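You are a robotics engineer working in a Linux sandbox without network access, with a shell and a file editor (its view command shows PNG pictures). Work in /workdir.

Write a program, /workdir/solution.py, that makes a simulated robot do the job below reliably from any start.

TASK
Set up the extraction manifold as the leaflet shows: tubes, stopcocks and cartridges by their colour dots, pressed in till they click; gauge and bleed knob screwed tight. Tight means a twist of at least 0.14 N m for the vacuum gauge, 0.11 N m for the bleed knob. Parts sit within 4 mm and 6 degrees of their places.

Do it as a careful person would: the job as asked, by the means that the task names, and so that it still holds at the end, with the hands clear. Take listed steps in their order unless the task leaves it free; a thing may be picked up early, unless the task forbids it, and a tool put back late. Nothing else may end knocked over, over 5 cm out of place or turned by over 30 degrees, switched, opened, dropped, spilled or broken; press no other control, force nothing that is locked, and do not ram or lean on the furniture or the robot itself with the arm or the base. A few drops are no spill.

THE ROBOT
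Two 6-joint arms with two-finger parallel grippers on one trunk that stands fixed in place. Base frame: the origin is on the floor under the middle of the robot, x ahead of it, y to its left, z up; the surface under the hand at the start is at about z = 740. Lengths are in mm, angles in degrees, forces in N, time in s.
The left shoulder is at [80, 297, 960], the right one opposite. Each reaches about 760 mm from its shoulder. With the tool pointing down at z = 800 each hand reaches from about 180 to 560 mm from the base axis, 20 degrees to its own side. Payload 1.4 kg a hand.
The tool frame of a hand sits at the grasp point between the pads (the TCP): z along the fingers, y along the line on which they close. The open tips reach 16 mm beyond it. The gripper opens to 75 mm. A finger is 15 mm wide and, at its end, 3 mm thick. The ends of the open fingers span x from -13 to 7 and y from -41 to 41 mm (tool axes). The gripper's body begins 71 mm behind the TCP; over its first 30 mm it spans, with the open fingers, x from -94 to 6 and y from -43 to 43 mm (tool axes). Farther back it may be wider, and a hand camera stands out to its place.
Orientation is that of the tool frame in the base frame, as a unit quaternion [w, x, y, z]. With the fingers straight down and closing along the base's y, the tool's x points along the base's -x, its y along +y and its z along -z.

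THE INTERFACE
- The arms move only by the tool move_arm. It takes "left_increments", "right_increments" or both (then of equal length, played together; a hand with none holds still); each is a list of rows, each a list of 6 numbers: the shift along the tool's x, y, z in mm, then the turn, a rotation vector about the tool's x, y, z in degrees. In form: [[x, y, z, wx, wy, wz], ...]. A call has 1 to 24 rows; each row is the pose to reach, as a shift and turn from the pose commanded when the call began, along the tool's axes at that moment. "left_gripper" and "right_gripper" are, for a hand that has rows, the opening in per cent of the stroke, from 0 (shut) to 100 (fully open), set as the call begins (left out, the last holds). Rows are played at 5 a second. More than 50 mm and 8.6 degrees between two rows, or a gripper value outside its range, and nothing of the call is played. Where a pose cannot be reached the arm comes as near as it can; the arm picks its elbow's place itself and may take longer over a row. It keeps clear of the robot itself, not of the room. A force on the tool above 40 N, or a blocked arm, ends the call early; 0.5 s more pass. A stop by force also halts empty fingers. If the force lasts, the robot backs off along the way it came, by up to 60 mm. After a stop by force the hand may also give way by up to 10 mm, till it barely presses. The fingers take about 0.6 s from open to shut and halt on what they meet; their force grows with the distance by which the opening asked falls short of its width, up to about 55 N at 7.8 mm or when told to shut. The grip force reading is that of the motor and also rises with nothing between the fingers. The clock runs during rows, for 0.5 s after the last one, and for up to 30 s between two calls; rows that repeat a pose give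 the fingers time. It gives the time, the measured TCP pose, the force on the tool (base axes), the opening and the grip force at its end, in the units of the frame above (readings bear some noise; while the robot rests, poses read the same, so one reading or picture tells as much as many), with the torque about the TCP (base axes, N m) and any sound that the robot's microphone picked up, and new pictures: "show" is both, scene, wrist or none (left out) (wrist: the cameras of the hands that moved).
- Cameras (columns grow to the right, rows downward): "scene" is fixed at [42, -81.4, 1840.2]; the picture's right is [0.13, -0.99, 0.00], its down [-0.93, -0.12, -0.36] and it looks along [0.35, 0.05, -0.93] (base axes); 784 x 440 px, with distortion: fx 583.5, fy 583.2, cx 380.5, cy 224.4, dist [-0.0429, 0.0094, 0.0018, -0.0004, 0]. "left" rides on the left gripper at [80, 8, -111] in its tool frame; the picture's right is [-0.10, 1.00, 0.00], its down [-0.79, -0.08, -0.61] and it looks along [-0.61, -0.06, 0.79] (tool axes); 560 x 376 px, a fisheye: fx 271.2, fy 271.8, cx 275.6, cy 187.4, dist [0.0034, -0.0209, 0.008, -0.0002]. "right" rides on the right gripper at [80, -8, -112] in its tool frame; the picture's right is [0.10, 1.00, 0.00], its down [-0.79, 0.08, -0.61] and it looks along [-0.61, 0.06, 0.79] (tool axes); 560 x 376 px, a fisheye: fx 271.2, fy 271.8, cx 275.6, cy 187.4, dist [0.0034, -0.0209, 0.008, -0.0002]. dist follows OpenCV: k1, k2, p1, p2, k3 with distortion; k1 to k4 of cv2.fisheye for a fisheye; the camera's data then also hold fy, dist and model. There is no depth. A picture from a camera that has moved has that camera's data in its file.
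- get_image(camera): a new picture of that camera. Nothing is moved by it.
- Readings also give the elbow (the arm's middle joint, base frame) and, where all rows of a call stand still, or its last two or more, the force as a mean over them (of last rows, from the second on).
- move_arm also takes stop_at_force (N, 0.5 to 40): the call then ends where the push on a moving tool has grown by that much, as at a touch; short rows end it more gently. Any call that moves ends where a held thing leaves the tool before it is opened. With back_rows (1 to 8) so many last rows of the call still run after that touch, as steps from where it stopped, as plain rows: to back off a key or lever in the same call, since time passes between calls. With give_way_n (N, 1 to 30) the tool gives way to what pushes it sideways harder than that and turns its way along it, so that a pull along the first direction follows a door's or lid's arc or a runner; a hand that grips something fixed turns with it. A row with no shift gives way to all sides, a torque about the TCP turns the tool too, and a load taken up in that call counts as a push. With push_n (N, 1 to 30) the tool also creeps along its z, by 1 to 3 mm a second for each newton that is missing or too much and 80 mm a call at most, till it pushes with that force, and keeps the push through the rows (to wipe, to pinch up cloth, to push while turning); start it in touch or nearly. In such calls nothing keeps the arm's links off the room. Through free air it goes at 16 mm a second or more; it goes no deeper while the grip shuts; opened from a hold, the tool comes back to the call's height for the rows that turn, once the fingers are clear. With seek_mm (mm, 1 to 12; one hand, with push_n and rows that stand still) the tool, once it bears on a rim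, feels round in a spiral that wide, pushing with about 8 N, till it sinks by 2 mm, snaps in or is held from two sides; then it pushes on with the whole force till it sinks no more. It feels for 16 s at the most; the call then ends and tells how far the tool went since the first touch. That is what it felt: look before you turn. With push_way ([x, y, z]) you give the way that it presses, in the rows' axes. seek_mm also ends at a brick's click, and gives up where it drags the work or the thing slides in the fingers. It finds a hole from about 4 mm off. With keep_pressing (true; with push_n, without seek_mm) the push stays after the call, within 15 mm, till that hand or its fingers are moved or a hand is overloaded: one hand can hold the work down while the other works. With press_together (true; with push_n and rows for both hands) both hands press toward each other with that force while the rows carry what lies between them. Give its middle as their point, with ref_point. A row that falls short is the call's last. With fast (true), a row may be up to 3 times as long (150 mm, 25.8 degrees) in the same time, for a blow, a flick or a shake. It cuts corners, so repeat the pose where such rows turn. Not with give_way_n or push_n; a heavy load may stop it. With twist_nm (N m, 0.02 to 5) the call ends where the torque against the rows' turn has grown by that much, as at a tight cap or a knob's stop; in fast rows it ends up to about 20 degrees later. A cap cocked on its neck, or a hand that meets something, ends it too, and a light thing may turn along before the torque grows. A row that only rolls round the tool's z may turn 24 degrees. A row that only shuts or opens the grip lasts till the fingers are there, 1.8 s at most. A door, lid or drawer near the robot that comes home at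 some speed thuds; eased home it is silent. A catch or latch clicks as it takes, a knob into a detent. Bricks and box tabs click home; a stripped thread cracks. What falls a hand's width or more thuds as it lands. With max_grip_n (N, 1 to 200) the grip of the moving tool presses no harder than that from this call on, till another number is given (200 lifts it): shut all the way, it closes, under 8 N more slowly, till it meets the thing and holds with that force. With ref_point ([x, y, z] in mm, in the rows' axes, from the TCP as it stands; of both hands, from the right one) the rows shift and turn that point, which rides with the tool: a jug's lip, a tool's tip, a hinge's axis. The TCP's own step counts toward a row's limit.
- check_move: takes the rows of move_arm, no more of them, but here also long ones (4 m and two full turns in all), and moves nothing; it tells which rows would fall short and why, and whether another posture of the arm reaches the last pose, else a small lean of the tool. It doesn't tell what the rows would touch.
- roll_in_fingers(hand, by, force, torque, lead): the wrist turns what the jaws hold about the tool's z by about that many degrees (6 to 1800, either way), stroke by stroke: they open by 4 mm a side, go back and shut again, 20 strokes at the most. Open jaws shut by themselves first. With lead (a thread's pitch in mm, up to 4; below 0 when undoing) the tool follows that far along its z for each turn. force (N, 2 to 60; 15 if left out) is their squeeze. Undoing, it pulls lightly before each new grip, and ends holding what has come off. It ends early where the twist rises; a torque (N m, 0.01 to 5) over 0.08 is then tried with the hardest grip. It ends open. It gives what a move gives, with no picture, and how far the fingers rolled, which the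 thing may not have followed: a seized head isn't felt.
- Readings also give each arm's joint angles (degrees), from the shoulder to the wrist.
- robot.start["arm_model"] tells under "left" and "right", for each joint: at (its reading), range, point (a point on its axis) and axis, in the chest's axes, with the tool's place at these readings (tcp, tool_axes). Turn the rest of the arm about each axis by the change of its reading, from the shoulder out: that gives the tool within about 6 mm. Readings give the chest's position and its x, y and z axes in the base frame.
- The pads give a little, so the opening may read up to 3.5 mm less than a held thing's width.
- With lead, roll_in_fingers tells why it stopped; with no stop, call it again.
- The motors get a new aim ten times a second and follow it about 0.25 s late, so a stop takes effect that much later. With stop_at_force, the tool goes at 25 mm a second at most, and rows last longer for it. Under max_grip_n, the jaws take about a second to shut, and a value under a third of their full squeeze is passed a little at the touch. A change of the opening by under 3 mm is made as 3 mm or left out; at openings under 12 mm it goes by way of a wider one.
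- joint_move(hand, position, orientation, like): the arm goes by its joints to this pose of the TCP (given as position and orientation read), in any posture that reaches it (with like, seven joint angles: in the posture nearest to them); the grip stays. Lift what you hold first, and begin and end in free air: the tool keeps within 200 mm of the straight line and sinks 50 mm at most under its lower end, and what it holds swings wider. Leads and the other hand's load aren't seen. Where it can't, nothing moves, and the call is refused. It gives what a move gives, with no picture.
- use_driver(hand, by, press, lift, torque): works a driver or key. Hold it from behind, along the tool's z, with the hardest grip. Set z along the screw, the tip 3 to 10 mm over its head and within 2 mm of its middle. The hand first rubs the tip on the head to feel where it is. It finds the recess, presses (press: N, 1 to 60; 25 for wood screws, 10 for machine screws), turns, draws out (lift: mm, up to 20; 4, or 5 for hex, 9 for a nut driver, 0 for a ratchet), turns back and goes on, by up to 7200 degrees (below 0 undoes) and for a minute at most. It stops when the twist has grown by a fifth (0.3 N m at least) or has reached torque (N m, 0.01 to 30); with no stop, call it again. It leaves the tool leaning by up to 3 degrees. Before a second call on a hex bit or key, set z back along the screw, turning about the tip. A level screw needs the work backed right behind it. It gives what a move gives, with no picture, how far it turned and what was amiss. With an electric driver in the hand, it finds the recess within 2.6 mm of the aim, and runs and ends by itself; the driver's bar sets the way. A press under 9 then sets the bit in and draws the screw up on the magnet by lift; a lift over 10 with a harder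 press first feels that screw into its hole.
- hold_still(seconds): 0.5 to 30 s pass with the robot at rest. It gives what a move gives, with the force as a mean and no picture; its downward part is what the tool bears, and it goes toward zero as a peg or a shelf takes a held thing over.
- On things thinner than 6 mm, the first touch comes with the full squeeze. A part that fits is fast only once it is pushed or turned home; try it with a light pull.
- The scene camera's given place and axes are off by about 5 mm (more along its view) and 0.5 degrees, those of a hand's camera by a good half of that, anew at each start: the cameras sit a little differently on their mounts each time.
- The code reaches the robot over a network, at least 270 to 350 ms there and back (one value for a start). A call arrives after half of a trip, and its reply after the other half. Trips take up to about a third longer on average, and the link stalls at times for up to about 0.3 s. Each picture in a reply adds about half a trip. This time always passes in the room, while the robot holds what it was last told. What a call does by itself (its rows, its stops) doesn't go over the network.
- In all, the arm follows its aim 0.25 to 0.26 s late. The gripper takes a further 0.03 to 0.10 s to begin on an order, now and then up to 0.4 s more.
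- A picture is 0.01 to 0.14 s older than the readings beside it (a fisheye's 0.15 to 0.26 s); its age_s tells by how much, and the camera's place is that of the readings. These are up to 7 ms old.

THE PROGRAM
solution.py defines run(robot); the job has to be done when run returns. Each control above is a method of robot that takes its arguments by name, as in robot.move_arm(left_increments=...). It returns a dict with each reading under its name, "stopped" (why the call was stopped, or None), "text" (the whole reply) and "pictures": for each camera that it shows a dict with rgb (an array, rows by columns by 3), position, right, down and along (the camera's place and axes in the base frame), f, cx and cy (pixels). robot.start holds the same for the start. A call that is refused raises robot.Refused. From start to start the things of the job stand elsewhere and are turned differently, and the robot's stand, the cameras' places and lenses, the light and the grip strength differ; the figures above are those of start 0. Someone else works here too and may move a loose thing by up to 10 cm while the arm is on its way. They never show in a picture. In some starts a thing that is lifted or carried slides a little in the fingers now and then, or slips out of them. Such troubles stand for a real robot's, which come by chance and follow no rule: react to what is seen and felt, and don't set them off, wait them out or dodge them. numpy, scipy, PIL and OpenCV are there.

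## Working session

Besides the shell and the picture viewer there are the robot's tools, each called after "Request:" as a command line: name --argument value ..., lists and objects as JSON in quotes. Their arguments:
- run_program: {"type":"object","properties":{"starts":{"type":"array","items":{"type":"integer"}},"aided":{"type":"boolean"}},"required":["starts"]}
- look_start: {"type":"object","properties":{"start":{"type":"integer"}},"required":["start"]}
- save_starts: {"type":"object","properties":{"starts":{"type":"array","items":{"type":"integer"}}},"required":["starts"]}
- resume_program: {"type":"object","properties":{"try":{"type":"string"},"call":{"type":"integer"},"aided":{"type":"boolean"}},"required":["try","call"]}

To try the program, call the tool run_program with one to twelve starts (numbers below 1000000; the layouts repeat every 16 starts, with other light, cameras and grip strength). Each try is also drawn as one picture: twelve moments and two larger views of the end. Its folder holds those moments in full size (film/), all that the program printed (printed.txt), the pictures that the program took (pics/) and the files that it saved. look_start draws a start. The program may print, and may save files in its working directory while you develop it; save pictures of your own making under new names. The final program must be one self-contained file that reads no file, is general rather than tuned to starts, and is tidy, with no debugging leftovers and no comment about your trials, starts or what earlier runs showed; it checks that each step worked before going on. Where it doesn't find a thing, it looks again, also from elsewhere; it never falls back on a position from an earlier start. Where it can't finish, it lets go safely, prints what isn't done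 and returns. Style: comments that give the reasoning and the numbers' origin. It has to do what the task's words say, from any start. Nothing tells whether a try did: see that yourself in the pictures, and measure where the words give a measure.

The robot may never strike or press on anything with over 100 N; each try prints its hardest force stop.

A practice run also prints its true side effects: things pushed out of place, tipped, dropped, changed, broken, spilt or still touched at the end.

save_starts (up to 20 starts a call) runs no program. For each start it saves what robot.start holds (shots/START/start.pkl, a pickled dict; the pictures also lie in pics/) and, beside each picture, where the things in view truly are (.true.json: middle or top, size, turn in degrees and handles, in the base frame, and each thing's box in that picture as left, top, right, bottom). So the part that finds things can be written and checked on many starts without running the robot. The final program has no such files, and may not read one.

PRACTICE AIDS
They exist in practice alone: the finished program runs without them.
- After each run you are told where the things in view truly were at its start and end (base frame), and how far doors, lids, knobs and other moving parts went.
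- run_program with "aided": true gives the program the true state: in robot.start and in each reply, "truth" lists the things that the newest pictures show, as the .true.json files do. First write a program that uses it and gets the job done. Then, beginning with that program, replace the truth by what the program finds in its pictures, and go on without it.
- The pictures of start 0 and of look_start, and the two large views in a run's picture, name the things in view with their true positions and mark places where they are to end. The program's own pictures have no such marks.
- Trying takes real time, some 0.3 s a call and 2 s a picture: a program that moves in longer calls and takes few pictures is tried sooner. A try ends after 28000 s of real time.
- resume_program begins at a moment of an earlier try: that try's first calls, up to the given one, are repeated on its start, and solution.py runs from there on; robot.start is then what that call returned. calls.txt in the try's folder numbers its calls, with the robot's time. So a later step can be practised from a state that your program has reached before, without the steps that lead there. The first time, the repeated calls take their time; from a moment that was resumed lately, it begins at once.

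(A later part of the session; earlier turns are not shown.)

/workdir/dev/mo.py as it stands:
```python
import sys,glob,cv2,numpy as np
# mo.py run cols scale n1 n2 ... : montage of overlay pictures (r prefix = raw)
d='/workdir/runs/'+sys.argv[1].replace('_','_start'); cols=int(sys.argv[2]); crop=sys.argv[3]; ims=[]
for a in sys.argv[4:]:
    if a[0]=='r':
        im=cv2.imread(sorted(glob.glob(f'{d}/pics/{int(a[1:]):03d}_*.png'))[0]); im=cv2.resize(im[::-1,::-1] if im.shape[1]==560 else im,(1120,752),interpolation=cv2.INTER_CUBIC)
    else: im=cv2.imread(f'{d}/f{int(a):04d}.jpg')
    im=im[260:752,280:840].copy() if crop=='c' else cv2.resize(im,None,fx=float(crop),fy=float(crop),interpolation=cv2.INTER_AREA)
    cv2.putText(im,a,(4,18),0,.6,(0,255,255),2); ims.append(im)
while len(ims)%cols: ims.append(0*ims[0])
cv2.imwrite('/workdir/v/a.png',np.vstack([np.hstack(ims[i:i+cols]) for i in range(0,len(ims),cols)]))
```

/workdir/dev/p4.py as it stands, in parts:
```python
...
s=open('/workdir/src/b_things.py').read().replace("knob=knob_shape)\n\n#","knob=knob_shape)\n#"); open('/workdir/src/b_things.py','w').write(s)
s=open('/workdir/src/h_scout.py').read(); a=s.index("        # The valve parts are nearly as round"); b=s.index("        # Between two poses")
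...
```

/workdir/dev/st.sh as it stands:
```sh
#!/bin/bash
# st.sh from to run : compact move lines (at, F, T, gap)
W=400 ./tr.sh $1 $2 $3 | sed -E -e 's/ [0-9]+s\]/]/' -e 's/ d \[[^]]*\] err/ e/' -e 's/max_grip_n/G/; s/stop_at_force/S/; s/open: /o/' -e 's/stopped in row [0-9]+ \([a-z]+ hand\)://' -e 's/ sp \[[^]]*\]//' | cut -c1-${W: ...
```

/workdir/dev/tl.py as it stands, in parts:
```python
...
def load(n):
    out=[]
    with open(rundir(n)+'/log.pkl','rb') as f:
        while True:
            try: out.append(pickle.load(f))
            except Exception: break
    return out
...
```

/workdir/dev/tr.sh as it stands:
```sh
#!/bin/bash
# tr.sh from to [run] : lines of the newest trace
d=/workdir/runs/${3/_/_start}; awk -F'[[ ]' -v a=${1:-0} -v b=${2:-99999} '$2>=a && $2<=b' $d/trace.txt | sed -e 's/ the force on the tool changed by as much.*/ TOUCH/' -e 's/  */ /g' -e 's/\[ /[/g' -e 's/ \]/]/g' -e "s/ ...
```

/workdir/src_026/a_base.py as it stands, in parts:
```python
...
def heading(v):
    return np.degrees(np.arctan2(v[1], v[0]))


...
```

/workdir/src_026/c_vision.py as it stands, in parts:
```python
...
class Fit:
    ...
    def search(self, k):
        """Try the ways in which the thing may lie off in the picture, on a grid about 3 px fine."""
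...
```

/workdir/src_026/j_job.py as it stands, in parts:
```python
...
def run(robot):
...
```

```bash
cd /workdir; cat src/c_vision.py | sed -n 1,215p
```

```text
# ---------------------------------------------------------------- pictures

# The middle and half width of each hue, and its least saturation; the bench is a dull blue.
HUES = {'red': (0, 12, 0.3), 'orange': (22, 11, 0.45), 'yellow': (47, 13, 0.33), 'green': (137, 24, 0.25),
        'teal': (182, 17, 0.2), 'blue': (228, 11, 0.45), 'purple': (269, 20, 0.25), 'brass': (48, 16, 0.25)}


class Picture:
    """A hand's picture with its fisheye lens; `place` is the camera's pose as the robot gives it."""

    def __init__(self, data):
        self.rgb = np.asarray(data['rgb'])
        self.size = np.array(self.rgb.shape[1::-1])
        self.focal = np.array([data['f'], data['fy']])
        self.centre = np.array([data['cx'], data['cy']])
        self.dist = list(data['dist'])
        axes = np.column_stack([data['right'], data['down'], data['along']])
        self.place = pose(data['position'], Rotation.from_matrix(axes).as_matrix())
        image = self.rgb.astype(np.float32)
        self.sharp = cv2.GaussianBlur(image, (0, 0), 0.7)
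        soft = cv2.GaussianBlur(image, (0, 0), 1.5)
        self.slopes = np.dstack(np.gradient(soft, axis=(1, 0))).reshape(-1, 6)
        self.hsv = cv2.cvtColor(self.sharp / 255, cv2.COLOR_RGB2HSV).reshape(-1, 3)
        self.hidden = np.zeros(self.rgb.shape[:2], np.uint8)

    def bend(self, flat):
        """The lens law of cv2.fisheye, on angles from the axis."""
        k, r2 = self.dist, (flat ** 2).sum(-1, keepdims=True)
        return flat * (1 + r2 * (k[0] + r2 * (k[1] + r2 * (k[2] + r2 * k[3]))))

    def project(self, points):
        """Pixels of points given in the camera's frame."""
        side, depth = points[..., :2], points[..., 2:]
        off = np.linalg.norm(side, axis=-1, keepdims=True) + 1e-9
        return self.bend(side / off * np.minimum(np.arctan2(off, depth), 1.4)) * self.focal + self.centre

    def rays(self, pixels):
        bent = (np.asarray(pixels, float) - self.centre) / self.focal
        flat = bent.copy()
        for _ in range(8):
            flat += bent - self.bend(flat)
        off = np.linalg.norm(flat, axis=-1, keepdims=True) + 1e-9
        return np.concatenate([flat / off * np.sin(off), np.cos(off)], -1)

    def cells(self, pixels):
        whole = np.clip(np.rint(pixels).astype(np.int32), 0, self.size - 1)
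        return whole[..., 1] * self.size[0] + whole[..., 0]

    def shows(self, points, between=False):
        """Which of these points lie in the picture, in the lens's field and not behind the hand."""
        pixels = self.project(points)
        return (((pixels > 4) & (pixels < self.size - 5)).all(-1) & (unit(points)[..., 2] > 0.5)
                & (self.hidden.ravel()[self.cells(pixels)] <= between))

    def hide(self, points, front=False):
        """Rule out what a convex body covers; only a front part hides what is between the pads."""
        pixels = np.rint(self.project(points[unit(points)[:, 2] > 0.2])).astype(np.int32)
        if len(pixels) > 2:
            hull = cv2.convexHull(pixels)
            cv2.fillConvexPoly(self.hidden, hull, 1 + front)
            cv2.polylines(self.hidden, [hull], True, 1 + front, 1 if front else 7)

    def is_colour(self, pixels, colour):
        """Whether these pixels have the colour; 'pale' is anything well brighter than most of them."""
        hue, depth, value = self.hsv[self.cells(pixels)].T
        if colour == 'pale':
            return value > 1.3 * np.percentile(value, 35)
        if colour == 'dull':
            return (depth < 0.45) | (value < 0.2)
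        middle, width, least = HUES[colour]
        return (np.abs((hue - middle + 180) % 360 - 180) < width) & (depth > least) & (value > (0.08 if colour == 'brass' else 0.2))

    def normals(self, view, edges):
        """Pixels of the edges, and the direction across each that points to its inner side."""
        pixels = self.project(apply(view, edges[:, POINT]))
        along = unit(self.project(apply(view, edges[:, POINT] + edges[:, ALONG] / 2)) - pixels)
        inward = self.project(apply(view, edges[:, POINT] + edges[:, INWARD] / 2)) - pixels
        across = along[:, ::-1] * [-1, 1]
        return pixels, across * np.where((across * inward).sum(1) < 0, -1, 1)[:, None]

    def agreement(self, pixels, across, edges):
        """-1 to 1: whether the picture changes at these pixels as each edge says it should."""
        weights = (across[:, :, None] * edges[:, None, TINT]).reshape(-1, 6).astype(np.float32)
        return saturated(np.einsum('...k,...k', self.slopes[self.cells(pixels)], weights), edges, 4)

    def find_edges(self, pixels, across, edges, reach):
        """The step nearest to each pixel, across its edge, and whether there is one at all."""
        steps = np.arange(-reach - 1, reach + 1.1, 0.5)
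        profile = 0
        for side in (-1, 0, 1):
            at = (pixels + side * across[:, ::-1] * [-1, 1])[:, None] + across[:, None] * steps[:, None]
            profile = profile + cv2.remap(self.sharp, at.astype(np.float32), None, cv2.INTER_CUBIC,
                                          borderMode=cv2.BORDER_REPLICATE) / 3
        profile = (profile * edges[:, None, TINT]).sum(2)
        slope = profile[:, 2:] - profile[:, :-2]
        slope = np.where(edges[:, EITHER, None], np.abs(slope), slope)
        before, here, after = slope[:, :-2], slope[:, 1:-1], slope[:, 2:]
        peaks = np.where((here >= before) & (here > after) & (here > 3), here, 0)
        best = np.arange(len(pixels)), (peaks * np.exp(-0.5 * (steps[2:-2] / reach) ** 2)).argmax(1)
        bow = np.minimum(before[best] - 2 * here[best] + after[best], -1e-6)
        offset = steps[2:-2][best[1]] + np.clip((before[best] - after[best]) / bow, -1, 1) / 4
        return pixels + across * offset[:, None], peaks[best] > 0


def saturated(change, edges, knee):
    """A change of colour as a vote, so that one strong stray edge counts no more than a right one."""
    vote = change / (np.abs(change) + knee)
    return np.where(edges[:, EITHER], np.abs(vote) - 0.2, vote)


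def facing(edges, eye):
    """Which edges can be seen from a point given in their own frame."""
    sight = unit(eye - edges[:, POINT])
    return (((sight * edges[:, SHOWN]).sum(-1) > edges[:, LEAST])
            & ((sight * edges[:, TURNED]).sum(-1) <= 0))


def screened(points, eye, screens, depth=0.8, first=3.0):
    """Whether the line of sight to each point runs through a solid, by more than the depth."""
    steps = np.r_[first, np.arange(6, 40, 4), np.arange(40, 130, 7), np.arange(130, 420, 25)]
    steps = np.minimum(steps, np.linalg.norm(eye - points, axis=1)[:, None])
    probes = points[:, None] + unit(eye - points)[:, None] * steps[..., None]
    return screens.distance(probes.reshape(-1, 3), 3).reshape(len(points), -1).min(1) < -depth


class Fit:
    """Least-squares fit of the camera's pose and of things' poses to the edges in one picture.

    The unknowns are rows (shift and turn), each with a prior spread: one for the frame that
    carries the camera, and one for each thing. Things in the camera's own hand move with it.
    """

    def __init__(self, picture, carrier, mount, spread):
        self.picture, self.mount = picture, mount
        self.priors, self.spreads = [carrier], [np.array(spread, float)]
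        self.rows = np.zeros((1, 6))
        self.items = []
        self.covariance = np.eye(6)

    def pose(self, k):
        return self.priors[k] @ from_row(self.change(k))

    def camera(self):
        return self.pose(0) @ self.mount

    def change(self, k):
        return self.rows[k] * self.spreads[k]

    def view(self, k):
        return inverse(self.mount if self.items[k - 1]['held'] else self.camera()) @ self.pose(k)

    def linearise(self, k, points):
        """Pixels of a thing's points, and how they move with each unknown (in its spreads)."""
        view = self.view(k)
        seen = apply(view, points)
        pixels = self.picture.project(seen)
        lens = np.stack([self.picture.project(seen + 0.01 * e) - pixels for e in np.eye(3)], -1) * 100

        def moves(frame, local):
            shift = lens @ frame[:3, :3]
            return np.concatenate([shift, np.radians(np.cross(local[:, None], shift))], -1)

        slopes = np.zeros((len(points), 2, len(self.rows), 6))
        slopes[:, :, k] = moves(view, points) * self.spreads[k]
        if not self.items[k - 1]['held']:
            slopes[:, :, 0] = -moves(inverse(self.mount), apply(self.mount, seen)) * self.spreads[0]
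        return pixels, slopes.reshape(len(points), 2, -1)

    def visible(self, k):
        item, view = self.items[k - 1], self.view(k)
        edges = item['edges']
        edges = edges[facing(edges, inverse(view)[:3, 3])]
        between = np.abs(apply(self.pose(k), edges[:, POINT])[:, 1]) < item['gap'] / 2 + 1.5
        edges = edges[self.picture.shows(apply(view, edges[:, POINT]), between & item['held'])]
        if item['screens'] is not None and len(edges):
            # The screens were placed round the thing's expected pose, so the test is made there.
            at = self.priors[0] @ self.priors[k] if item['held'] else self.priors[k]
            edges = edges[~screened(apply(at, edges[:, POINT]), apply(at, inverse(view)[:3, 3]), item['screens'])]
        return edges

    def solve(self, tolerance):
        for _ in range(3):
            normal, right = np.eye(self.rows.size), -self.rows.ravel()
            for k, item in enumerate(self.items, 1):
                points, found, across = item['matches']
                if len(points):
                    pixels, slopes = self.linearise(k, points)
                    slopes = np.einsum('ni,nij->nj', across, slopes)
                    item['misses'] = ((found - pixels) * across).sum(1)
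                    # Neighbouring samples of an edge share their errors, hence a whole pixel each.
                    weights = 1 / (1 + (item['misses'] / tolerance) ** 2) / max(1.0, tolerance) ** 2
                    # Glare makes a whole thing look about 0.4 px larger or smaller; that is solved for too.
                    swell, total = weights @ slopes, weights.sum() + 1 / 0.4 ** 2
                    normal = normal + slopes.T @ (slopes * weights[:, None]) - np.outer(swell, swell) / total
                    right = right + slopes.T @ (weights * item['misses']) - swell * (weights @ item['misses']) / total
            self.covariance = np.linalg.inv(normal)
            self.rows = self.rows + (self.covariance @ right).reshape(-1, 6)

    def search(self, k):
        """Try the ways in which the thing may lie off in the picture, on a grid about 3 px fine."""
        edges = self.visible(k)
        edges = edges[::len(edges) // 110 + 1]
        pixels, slopes = self.linearise(k, edges[:, POINT])
        across = self.picture.normals(self.view(k), edges)[1]
        root = np.linalg.cholesky(self.covariance)
        _, sizes, ways = np.linalg.svd(slopes.reshape(2 * len(edges), -1) @ root, full_matrices=False)
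        sizes = sizes[:5] / np.sqrt(len(edges))
        step = 2.5
        while np.prod(2 * (2.7 * sizes // step) + 1) > 25000:
            step *= 1.1
        grid = np.stack(np.meshgrid(*[np.arange(-(2.7 * s // step), 2.7 * s // step + 1) * step / (s + 1e-9)
                                      for s in sizes]), -1).reshape(-1, len(sizes))
        grid = grid[(grid ** 2).sum(1) < 11]
        changes = grid @ ways[:len(sizes)] @ root.T
        tried = pixels + (changes @ slopes.reshape(2 * len(edges), -1).T).reshape(len(grid), -1, 2)
```

```bash
cd /workdir; cat src/c_vision.py | sed -n 215,255p; cat src/b_things.py
```

```text
        tried = pixels + (changes @ slopes.reshape(2 * len(edges), -1).T).reshape(len(grid), -1, 2)
        scores = self.picture.agreement(tried, across, edges).mean(1) - 0.006 * (grid ** 2).sum(1)
        self.rows = self.rows + changes[scores.argmax()].reshape(-1, 6)

    def add(self, edges, prior, spread, held=False, screens=None, least=0.5, gap=0.0):
        """Match one more thing. Gives its number, or None if too few of its edges are found."""
        before = self.rows, self.covariance
        item = dict(edges=edges, held=held, gap=gap, screens=screens, share=0.0, count=0, shown=0)
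        self.items.append(item)
        self.priors.append(prior)
        self.spreads.append(np.array(spread, float) + 1e-3)
        self.rows = np.vstack([self.rows, np.zeros(6)])
        self.covariance = np.eye(self.rows.size)
        self.covariance[:-6, :-6] = before[1]
        k = len(self.items)
        if len(self.visible(k)) >= 10:
            self.search(k)
            for reach in (5, 3.5, 2.5, 2):
                shown = self.visible(k)
                if len(shown) < 10:
                    item['share'] = 0.0
                    break
                pixels, across = self.picture.normals(self.view(k), shown)
                found, there = self.picture.find_edges(pixels, across, shown, reach)
                item['matches'], item['misses'] = (shown[there, POINT], found[there], across[there]), np.zeros(0)
                self.solve(reach / 4)
                item['count'] = int((np.abs(item['misses']) < 1).sum())
                item['share'], item['shown'] = item['count'] / len(shown), len(shown)
        self.last = item
        if item['share'] >= least and item['count'] >= 8:
            return k
        for kept in (self.items, self.priors, self.spreads):
            kept.pop()
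        self.rows, self.covariance = before
        return None


def contrast(picture, camera, edges, axes, origins, count):
    """-1 to 1 for each origin: how well the picture bears out so many edges of a thing placed there."""
    view, shown = inverse(camera), edges[facing(edges, (camera[:3, 3] - np.median(origins, 0)) @ axes)]
    some = shown[np.linspace(0, len(shown) - 1, min(count, len(shown))).astype(int)]
# ---------------------------------------------------------------- the kit

# Frames: x runs from the red dot to the grey one, dots and levers face -y, z = 0 is the foot.
# The sizes were measured on the kit with the cameras.
COLOURS = ('red', 'yellow', 'green', 'blue', 'purple')
PORTS = dict(zip(COLOURS + ('grey',), 36 * (np.arange(6) - 2.5)))
TANK_FLOOR, TANK_RIM, BLOCK_TOP, RACK_TOP, LID_UNDER, LID_TOP, TRAY_TOP = 10, 122, 32, 60, 20, 42, 30
LID_HEIGHT = 104
VALVE_HOLES = {'gauge': (-32, -93.3), 'knob': (32, -93.3)}
# Rows of the tray: their y, the height of a part's foot in them, and the radius of their holes.
TRAY_ROWS = {'tube': (48, 4, 8.8), 'cartridge': (0, 4, 8.8), 'stopcock': (-48, 22, 2.6)}
TRAY_X = 42 * (np.arange(6) - 2.5)
# The coloured band of a part: its radius, and the heights between which it lies.
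BANDS = {'tube': (8.1, 78.2, 96), 'cartridge': (7.8, 44.4, 64), 'stopcock': (5.9, 26, 34.7)}
# Parts that are the same at any spin about their axis.
SPINNING = ('tube', 'cartridge', 'plug', 'gauge', 'knob')


def tank_shape():
    teal, centre = np.array(TINTS['teal']), (0, -79.7)
    edges = [frame(118.3, 45.2, TANK_RIM, teal, skyline=False), frame(111, 38, TANK_RIM, -teal, skyline=False),
             frame(56.3, 34.6, BLOCK_TOP, LIGHT, centre, step=7), skirt(56.3, 34.6, 1, LIGHT, centre, (EX, -EX, -EY)),
             ring((*VALVE_HOLES['gauge'], BLOCK_TOP), 6.5, -LIGHT), ring((*VALVE_HOLES['knob'], BLOCK_TOP), 4, -LIGHT)]
    glass = [block((-118.3, 118.3), y, (0, TANK_RIM)) for y in ((-45.2, -38), (38, 45.2))]
    glass += [block(x, (-45.2, 45.2), (0, TANK_RIM)) for x in ((-118.3, -111), (111, 118.3))]
    solids = [block((-56.3, 56.3), (-114.3, -45), (0, BLOCK_TOP)), block((56, 86), (-85, -74), (10, 22))]
    return edges, solids, glass


def rack_shape():
    edges = [frame(109, 36.3, RACK_TOP, LIGHT), skirt(109, 36.3, 0, LIGHT, sides=(EX, -EX))]
    for colour, x in PORTS.items():
        edges += [ring((x, -24.2, RACK_TOP), 6.7, TINTS[colour], 10), ring((x, 0, RACK_TOP), 8.5, -LIGHT, 10)]
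    return edges, [block((-109, 109), (-36, 36), (0, RACK_TOP)), block((-3, 3), (-15, 15), (RACK_TOP, 108))], []


def lid_shape():
    edges = [frame(122, 48, 30, LIGHT), skirt(122, 48, LID_UNDER, LIGHT), frame(109, 12.2, LID_TOP, (-0.6, -0.6, 1.3))]
    for colour, x in PORTS.items():
        edges += [ring((x, -29.2, 30), 7.6, TINTS[colour], 10), ring((x, 0, LID_TOP), 2.8, -LIGHT, 8)]
    solids = [block((-122, 122), (-48, 48), (LID_UNDER, 30)), block((-109, 109), (-12, 12), (30, LID_TOP))]
    return edges, solids, [block((-109, 109), (-36, 36), (0, LID_UNDER))]


def tray_shape():
    return [frame(128, 70, TRAY_TOP, LIGHT, skyline=False)], [block((-128, 128), (-70, 70), (0, TRAY_TOP))], []


def stand_shape():
    edges = [frame(65, 28, 15, LIGHT, skyline=False, step=7), ring((-32, 0, 15), 7, -LIGHT), ring((32, 0, 15), 4.4, -LIGHT)]
    return edges, [block((-65, 65), (-28, 28), (0, 15))], []


def leaflet_shape():
    sheet = spun(0, 60, (0, 0, 3))
    edges = [line((-211, 0, 0), (211, 0, 0), EY, LIGHT)]
    edges += [line((x, 0, 0), (x, 150, 0), -np.sign(x) * EX, LIGHT) for x in (-211, 211)]
    board = block((-211, 211), (0, 350), (-30, 0))
    return [moved(sheet, np.vstack(edges))], [(sheet @ board[0], *board[1:]), block((-211, 211), (0, 160), (0, 6))], []


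def tube_shape(colour=None):
    edges = [barrel(8.1, 40, 100, LIGHT, '-f'), barrel(8.1, 8, 40, LIGHT, '--')]
    if colour:
        edges.append(barrel(*BANDS['tube'], TINTS[colour]))
    return edges, [], [rod(8, 0, 100)]


def cartridge_shape(colour=None):
    edges = [barrel(10.5, 72.5, 74, LIGHT, '-f', 1), barrel(7.7, 11, 44, LIGHT, '--', 5), barrel(1.9, 0, 6, LIGHT, 'f-')]
    if colour:
        edges.append(barrel(*BANDS['cartridge'], TINTS[colour]))
    return edges, [rod(7.8, 9, 73), rod(10.5, 72.5, 74), rod(2, 0, 9)], []


def stopcock_shape(colour=None):
    edges = [ring((0, 0, 35), 2.7, -LIGHT, 8)]
    if colour:
        edges += [barrel(*BANDS['stopcock'], TINTS[colour], 'bf', 2), posts(1.5, 2, 10, 26, TINTS[colour], (0, -12))]
    return edges, [rod(6, 8, 35), rod(2, 0, 8), block((-3.5, 3.5), (-15, 0), (10, 25))], []


def plug_shape():
    return [ring((0, 0, 26), 5.7, LIGHT), barrel(5.7, 8, 25, -LIGHT, 'b-', 2)], [rod(5.7, 8, 26), rod(2, 0, 8)], []


def gauge_shape():
    edges = [ring((0, 0, 39.6), 20.6, LIGHT, 36), either(barrel(20.7, 18.1, 40, LIGHT, 'ff')), near_rim(20.3, 18.6, -EZ),
             barrel(5.5, 0, 10, TINTS['brass'], 'f-'), barrel(9.3, 9.2, 18, TINTS['brass'], 'f-')]
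    return edges, [rod(21, 18, 40), rod(9, 10, 18), rod(5.5, 0, 10)], []


def knob_shape():
    edges = [barrel(12.9, 13.4, 28.4, TINTS['orange'], 'ff'), barrel(3.6, 0, 9.7, TINTS['brass'], 'f-', 2),
             barrel(7, 9.7, 13.4, TINTS['brass'], '--', 1), ring((0, 0, 9.7), 7, (-1, 0.7, 0.3), 14, -EZ),
             near_rim(12.7, 28.4, EZ), near_rim(12.7, 13.4, -EZ)]
    return edges, [rod(13, 14, 28), rod(3.6, 0, 14)], []


SHAPES = dict(tank=tank_shape, rack=rack_shape, lid=lid_shape, tray=tray_shape, stand=stand_shape,
              leaflet=leaflet_shape, tube=tube_shape, cartridge=cartridge_shape, stopcock=stopcock_shape,
              plug=plug_shape, gauge=gauge_shape, knob=knob_shape)
# The valve parts are nearly as round as balls, so their colours have to tell how they lie: each
# surface with its colour, the merit of showing it, and the cost of not showing it.
COATS = {'gauge': [(coat(5.5, 0, 16), 'brass', 20, 8), (coat(21, 18, 40, 11), 'dull', 0, 100)],
         'knob': [(coat(3.6, 0, 12), 'brass', 15, 4), (coat(13, 14, 28, 7), 'orange', 0, 20)]}


def on_side(radius, middle, slant=0.0):
    return spun(1, 90 - slant, (0, 0, radius)) @ pose((0, 0, -middle))


# The ways in which a thing can rest on the bench; those not named only stand.
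RESTS = {'gauge': [pose(), on_side(21, 29), spun(1, 180, (0, 0, 40))],
         'knob': [pose(), on_side(13, 21), spun(1, 180, (0, 0, 28)), on_side(14.7, 21, 33)],
         'cartridge': [on_side(9.1, 41, 2.5)], 'tube': [on_side(8, 50)],
         'stopcock': [on_side(6, 21) @ spun(2, roll) for roll in (-15, -90, -165)], 'plug': [on_side(5.7, 17)]}
# One that fell or was pushed may also lean on something.
PROPPED = {'gauge': [on_side(23, 29, slant) for slant in (-22, 22)], 'knob': [on_side(14, 21, -22)],
           'cartridge': [on_side(18, 41, slant) for slant in (-20, 20)], 'tube': [on_side(22, 50, slant) for slant in (-18, 18)]}


class Thing:
    """A part of the kit and what is known of it."""

    def __init__(self, kind, colour=None):
        self.kind = kind
        self.pose = None
        self.seat, self.depth = None, 0.0
        self.holder, self.missed = None, 0
        self.astray = self.vouched = self.done = False
        self.paint(colour)

    def paint(self, colour):
        self.colour = colour
        self.name = f'{colour} {self.kind}' if colour else self.kind
        edges, self.opaque, self.clear = SHAPES[self.kind](*[colour] * (self.kind in TRAY_ROWS))
        self.edges = np.vstack(edges)

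    def solids(self, at=None, clear=True):
        at = self.pose if at is None else at
        return [(at @ T, half, rounded) for T, half, rounded in self.opaque + self.clear * clear]

    def is_round(self):
        """Whether it stands so that turning it on the bench changes nothing."""
        return self.kind in SPINNING and abs(self.pose[2, 2]) > 0.9

    def rests(self, at):
        """Whether this is a pose in which it lies on the bench."""
        return any(np.abs(at[2] - raised(rest, BENCH)[2]).max() < 1e-3 for rest in RESTS.get(self.kind, [pose()]))

    def marks(self):
        """Points of the thing by whose colour it can be picked out of a picture."""
        if self.kind in ('rack', 'lid'):
            y, z = (-24.2, RACK_TOP) if self.kind == 'rack' else (-29.2, 30)
            return [((PORTS[colour], y, z), colour) for colour in COLOURS]
        if self.kind in BANDS:
            return [((0, 0, np.mean(BANDS[self.kind][1:])), self.colour)]
        return dict(tank=[((0, -41.6, TANK_RIM), 'teal'), ((0, 41.6, TANK_RIM), 'teal')],
                    tray=[((105, 20, TRAY_TOP), 'pale')], stand=[((0, 0, 15), 'pale')],
                    leaflet=[((0, 5, 12), 'pale')], plug=[((0, 0, 17), 'pale')],
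                    gauge=[((0, 0, 36), 'pale'), ((0, 0, 8), 'yellow')], knob=[((0, 0, 21), 'orange')])[self.kind]
```

```bash
cd /workdir/dev; cat > t74.py <<'E'
import re,glob,sys,collections,numpy as np
# every insertion on the lid: held fits, offset z at first 7 N, snap force
num=lambda s: np.array(s.split(),float)
rows=[]
for d in sorted(glob.glob(f'/workdir/runs/{sys.argv[1]}_start*')):
    cur=None
    for l in open(d+'/trace.txt'):
        m=re.search(r'>> put (.*)@lid',l)
        if m: cur=dict(run=d.split('start')[1],n=int(l[1:].split()[0]),name=m[1],held=[],ev=[],base=None,z=None,first=[]); rows.append(cur); armed=False
        elif cur and '>> release' in l: cur['rel']=l.split('release')[1].strip(); cur=None
        elif '>>' in l: cur=None
        elif cur and '] look' in l:
            m=re.search(r'HELD \[(.*?)\] (\d+) (\S+)',l); cur['held'].append((num(m[1]),int(m[2]),float(m[3])) if m else None); armed=True
        elif cur and '] offset' in l: cur['base']=cur['z']-num(re.search(r'offset \[(.*?)\]',l)[1])
        elif cur:
            m=re.search(r' at \[(.*?)\] F \[(.*?)\]',l)
            if m:
                cur['z']=num(m[1]); F=num(m[2])
                if armed and F[2]>6 and cur['base'] is not None: armed=False; cur['first'].append((round((cur['z']-cur['base'])[2],1),F[2]))
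                if 'snap' in l: cur['ev'].append(F[2])
np.set_printoptions(precision=1,suppress=True)
if __name__=='__main__':
  for kind in ('plug','stopcock','cartridge'):
    R=[r for r in rows if kind in r['name']]; ok=[r for r in R if len(r['first'])==1 and r['ev']]
    z=np.array([r['first'][0] for r in ok]); print(kind,len(R),'first try',len(ok),'z at 6N',np.percentile(z[:,0],[0,5,25,50,75,95,100]),'snap',np.percentile([r['ev'][0] for r in ok],[0,25,50,75,95,100]))
    for c in ('red','yellow','green','blue','purple') if kind!='plug' else ('',):
        H=[h for r in R if c in r['name'] for h in r['held']]; G=[h for h in H if h]
        print('  ',c,len(H),'none',len(H)-len(G),'share',np.percentile([100*h[2] for h in G],[5,25,50,75]),'count',np.median([h[1] for h in G]),'sd',np.std([h[0] for h in G],0))
    for r in R:
        if not any(r is o for o in ok) or any(h and (abs(h[0][[0,2]]).max()>1.8 or abs(h[0][5])>6) for h in r['held']): print('   *',r['run'],r['n'],r['name'],[(float(a),float(b)) for a,b in r['first']],[float(e) for e in r['ev']],r.get('rel'),*[f'{h[0]}{h[1]}/{h[2]}' if h else '?' for h in r['held'][:3]])
E
python t74.py 026
```

```text
plug 11 first try 11 z at 6N [-4.4 -3.6 -2.4 -1.7 -1.  -0.4 -0.1] snap [ 5.3  9.9 13.2 14.9 20.6 21.7]
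    22 none 0 share [50.1 58.7 72.  80.5] count 13.0 sd [0.6 0.1 0.3 0.1 0.7 0. ]
stopcock 55 first try 51 z at 6N [-4.7 -3.8 -2.2 -1.5 -0.5  5.2  6.1] snap [ 7.7 12.4 15.1 18.6 21.4 23.8]
   red 22 none 0 share [53.4 63.  66.5 70.8] count 19.0 sd [0.6 0.1 0.4 0.2 0.4 0.5]
   yellow 22 none 0 share [44.3 55.5 62.  66. ] count 16.0 sd [0.7 0.1 0.5 0.1 0.4 1. ]
   green 23 none 1 share [52.  55.3 59.  66.8] count 17.0 sd [0.3 0.1 0.2 0.2 0.3 1.4]
   blue 26 none 4 share [50.4 62.  65.5 72.5] count 18.0 sd [0.8 0.1 0.5 0.2 0.5 2.7]
   purple 22 none 0 share [47.  65.2 69.  77.5] count 19.0 sd [0.6 0.1 0.5 0.1 0.4 1.6]
   * 49 531 blue stopcock [(5.6, 8.0), (-1.1, 10.2), (-8.4, 11.8)] [] off [-1.3 -3.4 -1.4] tilt 1.4 ? [-2.8 -0.6 -0.8 -0.5  1.8 11.8]14/0.44 ?
   * 51 595 red stopcock [(-2.3, 7.3)] [] off [-3.1  0.3  0.5] tilt 0.7 [-0.  -0.  -0.4  0.1 -0.7  0.5]8/0.47 [-0.1 -0.  -0.5  0.1 -0.7  0.8]9/0.53
   * 52 622 green stopcock [(6.5, 7.3), (-1.7, 6.1)] [18.2] off [-1.1  1.3 -1.5] tilt 0.9 [ 0.   0.1 -0.1  0.2 -0.3  0.8]19/0.66 [-0.   0.1 -0.   0.1 -0.2  0.1]17/0.59 [ 0.   0.1 -0.   0.1 -0.1  0.2]17/0.59
   * 60 590 red stopcock [(-0.8, 13.6)] [23.8] off [-1.  -0.8  0.5] tilt 0.2 [-1.9 -0.1 -1.  -0.1 -1.1  1. ]21/0.78 [-1.8 -0.2 -1.  -0.1 -1.2  0.4]21/0.75
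   * 62 476 blue stopcock [(5.4, 9.6), (-2.6, 10.0)] [12.2] off [-2.1  1.3 -2.3] tilt 1.4 [-0.2  0.1 -0.3  0.1 -0.6  0.1]18/0.69 [-0.3  0.  -0.5 -0.  -0.3 -0.1]16/0.62 [-0.3  0.  -0.4  0.  -0.3  0.7]17/0.57
cartridge 50 first try 49 z at 6N [-1.8 -0.6  1.8  2.9  4.4  5.7  6.3] snap [12.  16.3 17.9 19.6 21.6 23. ]
   red 20 none 0 share [56.9 66.5 71.5 75.2] count 34.5 sd [0.4 0.3 0.4 0.5 0.6 0. ]
   yellow 20 none 0 share [55.7 68.5 75.  81.2] count 37.0 sd [0.4 0.3 0.6 0.7 0.7 0. ]
   green 21 none 0 share [51. 60. 63. 72.] count 32.0 sd [0.4 0.3 0.3 0.7 1.  0. ]
   blue 20 none 1 share [44.7 51.  66.  71.5] count 33.0 sd [0.8 0.5 0.6 0.9 1.1 0. ]
   purple 20 none 1 share [49.4 56.5 60.  68. ] count 29.0 sd [0.5 0.4 0.5 0.8 1.3 0. ]
   * 51 678 blue cartridge [(-0.6, 9.1)] [19.7] off [-2.6  2.6 -1.9] tilt 3.1 [ 1.  -0.8 -0.9 -2.  -1.3  0. ]24/0.51 [ 3.  -0.8 -1.1 -2.   0.9  0. ]28/0.58
   * 61 705 green cartridge [(7.7, 8.0), (4.8, 8.8)] [13.7] off [-0.4  0.3 -0.2] tilt 2.5 [-0.3 -0.3 -0.2 -0.7 -2.  -0. ]38/0.73 [ 0.  -0.3 -0.2 -0.8 -2.9 -0. ]38/0.73 [-1.  -0.4 -0.2 -1.1 -0.5 -0. ]39/0.75
```

```bash
cd /workdir/dev; W=170 ./st.sh 590 645 026_51 | cut -c1-170; python mo.py 026_51 3 c 591 598 600 
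```

```text
[590] l 4 e [0.8 1.2 2.2] 0.3 at [464.1 173.2 826.5] F [-0.7 -0.4 0.3] T [0 1 -1] gap 28.3 {o28.0}
[591] look l d [-0.3 -0.1 -0.7 0. -0.1 0.] lid:87/64 tray:186/80
[592] l 3 e [-1.3 -0.2 -0.6] 0.5 at [462.4 172.9 811.6] F [-0.7 0.8 1.] T [1 -2 0] gap 28.3 
[593] l 5 e [0. -0.1 -0.5] 0.3 at [463.6 173. 793.8] F [-1.2 0. 0.8] T [-4 -1 -1] gap 28.3 {S: 6}
[594] l 1 e [0.7 -0.3 0.1] 0.4 at [464.3 172.8 794.4] F [-0.7 -1.1 0.5] T [2 -3 0] gap 10.3 {G: 200, o0.0}
[595] l 4 e [-0.3 1. -1.] 0.2 at [464. 173.6 823.5] F [0.1 0.1 -1.5] T [0 0 2] gap 10.3 
[595] >> put red stopcock@lid[-90. 0. 35.]
[596] l 6 e [0.3 0.3 -0.7] 0.2 at [438.2 115.5 837.8] F [0.6 0. 0.2] T [3 0 -5] gap 10.3 
[597] l 9 e [1. 0.1 1.4] 0.2 at [482.2 10.8 967.] F [-0.8 1.1 -0.2] T [-4 2 -3] gap 10.3 
[598] l 5 e [-0.9 0.2 -0.5] 0.2 at [511.6 -15.9 940.1] F [-0.7 0. 0.4] T [1 0 1] gap 10.3 
[599] look l d [0.9 0.2 -0.6 0. 0. 0.1] lid:192/63 leaflet:25/61 HELD [-0. -0. -0.4 0.1 -0.7 0.5] 8 0.47
[600] l 3 e [0.4 0.7 0.3] 0.3 at [513.4 -16. 930.5] F [-0.8 0.9 -0.9] T [-3 1 0] gap 10.3 
[601] look l d [-0.2 -0.6 -0.6 0. -0. 0.] lid:201/65 leaflet:26/68 HELD [-0.1 -0. -0.5 0.1 -0.7 0.8] 9 0.53
[601] offset [-0.5 1. 19.8]
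[602] l 4 e [1.1 -0.7 0.9] 0.7 at [513.3 -19.1 924.5] F [-0.6 0.6 0.1] T [0 0 0] gap 10.3 {S: 8}
[603] l 3 e [0.2 -0.2 0.2] 0.2 at [513.7 -16.9 921.3] F [-0.5 -0.3 1.] T [-2 1 0] gap 10.3 {S: 8}
[603] offset [0.1 -0.1 10.2]
[604] l 5 e [1.4 0.2 3.7] 1.1 at [515. -16.7 917.6] F [-2.2 0.3 5.7] T [7 17 3] gap 10.3 
[605] l 2 e [6.5 -2.9 8.9] 2.8 at [510.7 -15.9 911.1] F [0.1 -0.8 3.1] T [1 -1 -1] gap 10.3 
[606] l 2 e [18.8 -10.2 25.3] 7.7 at [509. -16.9 908.8] F [1. 0.3 7.3] T [-2 -7 0] gap 10.3 
[607] l 2 e [27.7 -18.7 36.5] 10.9 at [507.7 -16.2 906.2] F [1. -0.8 10.4] T [-2 -8 1] gap 10.3 
[608] l 2 e [37.1 -25. 47.] 14.5 at [506.5 -16.4 904.7] F [2.3 -0.6 14.6] T [0 -9 1] gap 10.3 
[609] l 2 e [41.8 -30. 51.3] 16.4 at [505.2 -15.3 901.3] F [2.5 -1.2 17.4] T [-3 -9 2] gap 10.3 
[610] l 2 e [21.4 -14.3 31.1] 9.5 at [508.1 -16.3 907.3] F [-0.1 0.2 11.3] T [0 -3 0] gap 10.3 
[611] l 2 e [2.4 -1.6 4.5] 1.0 at [510.7 -16.9 911.7] F [-1.7 1.1 0.7] T [2 -1 0] gap 10.3 
[611] offset [-3.1 0.3 0.5]
[611] offset [-3.1 0.3 0.5]
[611] >> release off [-3.1 0.3 0.5] tilt 0.7
[612] l 1 e [0.4 -0.8 1.1] 0.6 at [511.8 -16.9 912.7] F [1.8 -0.3 1.3] T [0 0 4] gap 10.3 
[613] l 1 e [0.6 0. 0.7] 0.3 at [511.4 -16.8 912.3] F [-0.3 0.3 -0.4] T [-1 -2 2] gap 28.3 {o28.0}
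[614] l 4 e [-0.3 -0.8 -3.4] 0.0 at [511.5 -17.2 938.9] F [-1.2 0.2 -0.4] T [-2 0 -1] gap 28.3 
[614] TROUBLE the red stopcock was not heard to click
[614] CHECKPOINT fit_on_lid red stopcock
[614] >> seize red stopcock@lid[-90. 0. 35.] right lean30 tilt0 h29
[615] l 4 e [0.3 -0.3 -0.4] 0.2 at [494.6 -5.4 973.5] F [2.3 -1.6 0.] T [1 -3 -3] gap 28.3 
[616] l 23 e [-0.8 0.6 -1.5] 0.2 at [380.4 505.3 970.2] F [1.8 1.1 0.9] T [-1 0 2] gap 28.3 
[617] l 10 e [-0.2 0.3 -0.3] 0.2 at [275.8 557.7 976.4] F [-1.6 -1.2 -1.5] T [2 -3 -4] gap 28.3 
[618] r 23 e [-1.2 -1.6 1.3] 0.4 at [523.8 -162.6 984.3] F [-2.3 -0.5 -1.6] T [-1 -3 1] gap 27.4 
[619] r 9 e [1.7 -0.8 1.4] 0.3 at [499.4 -31.3 979.4] F [-1.8 -1.1 -1.4] T [2 1 2] gap 27.4 
[620] r 4 e [-0.6 -1.3 0.9] 0.3 at [515. -20.9 944.] F [-1.8 -1.1 -1.] T [4 1 1] gap 27.4 {o28.0}
[621] look r d [-0.3 -0.6 -1.8 -0. 0.1 -0.] tray:205/88 lid:179/76
[622] r 3 e [-0.1 -0.4 1.5] 0.1 at [515.1 -19.3 932.5] F [1.3 0.8 -0.2] T [2 -1 0] gap 27.4 
[623] r 5 e [-0.5 0.5 -2.] 0.3 at [514.8 -18.5 911.1] F [-0.7 -1.6 -0.6] T [-1 0 -4] gap 27.4 {S: 6}
[624] r 1 e [0.3 0.7 -1.5] 0.3 at [515.6 -18.3 911.6] F [0.7 0.8 1.8] T [2 6 0] gap 10.7 {G: 200, o0.0}
[625] r 2 e [6. 2.5 4.6] 2.0 at [514.7 -17.9 910.6] F [0.5 0.1 7.1] T [-4 6 1] gap 10.7 
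[626] r 2 e [10.4 5.6 8.6] 3.5 at [514.4 -17.9 909.7] F [-0.2 -0.3 8.1] T [-5 4 -5] gap 10.7 
[627] r 2 e [18.5 11. 14.9] 6.0 at [513.4 -18.8 908.3] F [1.3 0.7 13.6] T [-5 4 -1] gap 10.7 
[628] r 2 e [19.5 11.9 16.9] 6.4 at [512.8 -19.5 907.3] F [-1.3 -0.8 10.8] T [-3 -2 0] gap 10.7 
[629] r 2 e [35.2 20.9 25.2] 10.8 at [512. -19.7 904.9] F [1.4 0.6 15.6] T [1 4 1] gap 10.7 heard: snap
[630] r 2 e [40.4 23.7 28.7] 12.5 at [510.5 -20.5 902.2] F [2.6 0.9 20.6] T [5 8 3] gap 10.7 
[631] r 2 e [20.4 12.3 18.1] 6.3 at [513.3 -18.7 906.7] F [0. 0.5 14.4] T [-1 10 4] gap 10.7 
[632] r 2 e [6. 3.9 5.5] 2.1 at [514.5 -17.7 909.4] F [2.1 0.4 6.2] T [-5 12 4] gap 10.7 
[633] r 2 e [-5.3 -2.4 -4.5] 1.9 at [516.6 -17.1 911.6] F [-1.8 -1.3 -2.4] T [4 6 -5] gap 10.7 
[633] offset [1.9 1.9 0.5]
[633] offset [1.9 1.9 0.5]
[633] >> release off [1.9 1.9 0.5] tilt 0.4
[634] r 1 e [-0.9 0.2 -1.2] 0.0 at [516.1 -17.5 910.4] F [-2.8 -1.7 -0.1] T [-2 -2 0] gap 10.7 
[635] r 1 e [-0.5 0.5 -0.8] 0.0 at [516.5 -17.2 910.8] F [-1.7 -1.1 -0.6] T [0 2 3] gap 27.6 {o28.0}
[636] r 4 e [0.9 0.1 0.3] 0.2 at [516.9 -16.4 941.1] F [-2.2 -1.1 -0.4] T [-1 -2 1] gap 27.6 
[636] CHECKPOINT fit_on_lid purple cartridge
[636] >> seize purple cartridge@tray[-105. 0. 4.] left lean60 tilt0 h45
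[637] r 4 e [0.6 -0.3 -2.6] 0.4 at [499.8 -28. 973.6] F [1.3 0.4 -0.1] T [-3 1 3] gap 27.6 
[638] r 23 e [0.1 -0.7 -0.2] 0.2 at [364.4 -514.9 982.3] F [0.7 -1.1 -0.5] T [-2 0 -3] gap 27.6 
[639] r 9 e [-0.3 0.6 -1.1] 0.1 at [275.7 -556.8 975.6] F [0.5 -0.5 0.9] T [2 2 0] gap 27.6 
[640] l 20 e [-1.8 1.2 0.7] 0.3 at [543.1 279.5 875.2] F [-0.2 1. 0.8] T [-3 1 -2] gap 28.3 
[641] l 4 e [-0.5 -0.8 1.7] 0.2 at [544.5 277.6 841.3] F [-0.3 -0.3 0.2] T [1 5 0] gap 28.3 {o30.0}
[642] look l d [-0. 0.3 0.2 -0. -0. 0.] tray:123/64
[643] l 3 e [0.3 -0.3 -1.2] 0.3 at [545.1 278. 829.4] F [-0.6 -0.3 0.1] T [-1 1 0] gap 28.3 
[644] l 4 e [0.5 -0.1 1.] 0.4 at [545.5 278.1 810.4] F [0.4 -0.5 0.6] T [-1 0 4] gap 28.3 
[645] l 5 e [0.1 1.3 -1.4] 0.2 at [544.9 278.5 790.1] F [-0.9 -0.5 1.6] T [4 3 4] gap 28.3 {S: 6}[ WARN:0@0.012] global loadsave.cpp:275 findDecoder imread_('/workdir/runs/026_start51/f0598.jpg'): can't open/read file: check file path/integrity
Traceback (most recent call last):
  File "/workdir/dev/mo.py", line 8, in <module>
    im=im[260:752,280:840].copy() if crop=='c' else cv2.resize(im,None,fx=float(crop),fy=float(crop),interpolation=cv2.INTER_AREA)
       ~~^^^^^^^^^^^^^^^^^
TypeError: 'NoneType' object is not subscriptable
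```

```bash
cd /workdir/dev; cat lib.py | head -20; cat > t75.py <<'E'
from lib import *
import glob,pickle,sys
def looks(run):
    f=open(f'/workdir/runs/{run.replace("_","_start")}/looks.pkl','rb'); o=[]
    while 1:
        try: o.append(pickle.load(f))
        except EOFError: return o
if __name__=='__main__':
  for s in (48,49,51,52,53,54,56,58,60,61,62):
    out={}
    for l in looks(f'026_{s}'):
        if l['load'] and 'stopcock' in l['load']:
            out[l['load']]=f"{l['load'][:3]} {heading(l['grasp'][1,:3])-90:.0f}>{heading(l['hold'][1,:3])-90:.0f}"
    print(s,*list(out.values())[::-1],sep=' | ')
E
python t75.py; python mo.py 026_51 3 c 591 601 621
```

```text
import glob
for f in sorted(glob.glob('/workdir/src/*.py')): exec(compile(open(f).read(),f,'exec'))
import tl, pickle
from tl import load, pics, montage, survey, truth0, rundir
def tcp(r,hand): return pose(r[hand+'_position'],Rotation.from_quat(np.roll(r[hand+'_orientation'],-1)).as_matrix())
def drawfit(fit,sc=2,im=None):
    p=fit.picture
    if im is None:
        im=p.rgb.copy(); im[p.hidden>0]=im[p.hidden>0]*.6+np.array([60,0,0])
        im=cv2.resize(im,None,fx=sc,fy=sc,interpolation=cv2.INTER_CUBIC)
    for k,it in enumerate(fit.items,1):
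        e=fit.visible(k)
        for u in p.project(apply(fit.view(k),e[:,POINT])): cv2.circle(im,tuple(np.round(((u+.5)*sc-.5)*4).astype(int)),4,(255,0,255),-1,cv2.LINE_AA,2)
    return im
48 | red 72>70 | yel 72>71 | gre -252>-252 | blu 72>74 | pur -252>-251
49 | red 72>72 | yel -216>-217 | gre -252>-253 | blu 54>42 | pur -252>-252
51 | red 72>71 | yel 72>73 | gre 72>73 | blu 72>72 | pur 72>72
52 | red 72>72 | yel 72>71 | gre 72>72 | blu 72>73 | pur 72>70
53 | red 72>72 | yel 72>71 | gre 72>75 | blu 72>71 | pur 72>70
54 | red -252>-253 | yel -252>-251 | gre -252>-253 | blu -252>-252 | pur -252>-251
56 | red -252>-252 | yel 72>72 | gre -252>-254 | blu -252>-252 | pur -252>-251
58 | red 72>72 | yel 72>70 | gre 72>73 | blu 72>71 | pur 72>69
60 | red -252>-252 | yel -252>-251 | gre -252>-251 | blu -252>-251 | pur -252>-252
61 | red 72>72 | yel -252>-252 | gre 72>73 | blu 72>73 | pur 72>72
62 | red 72>72 | yel 72>73 | gre -252>-251 | blu 72>71 | pur -252>-254
```

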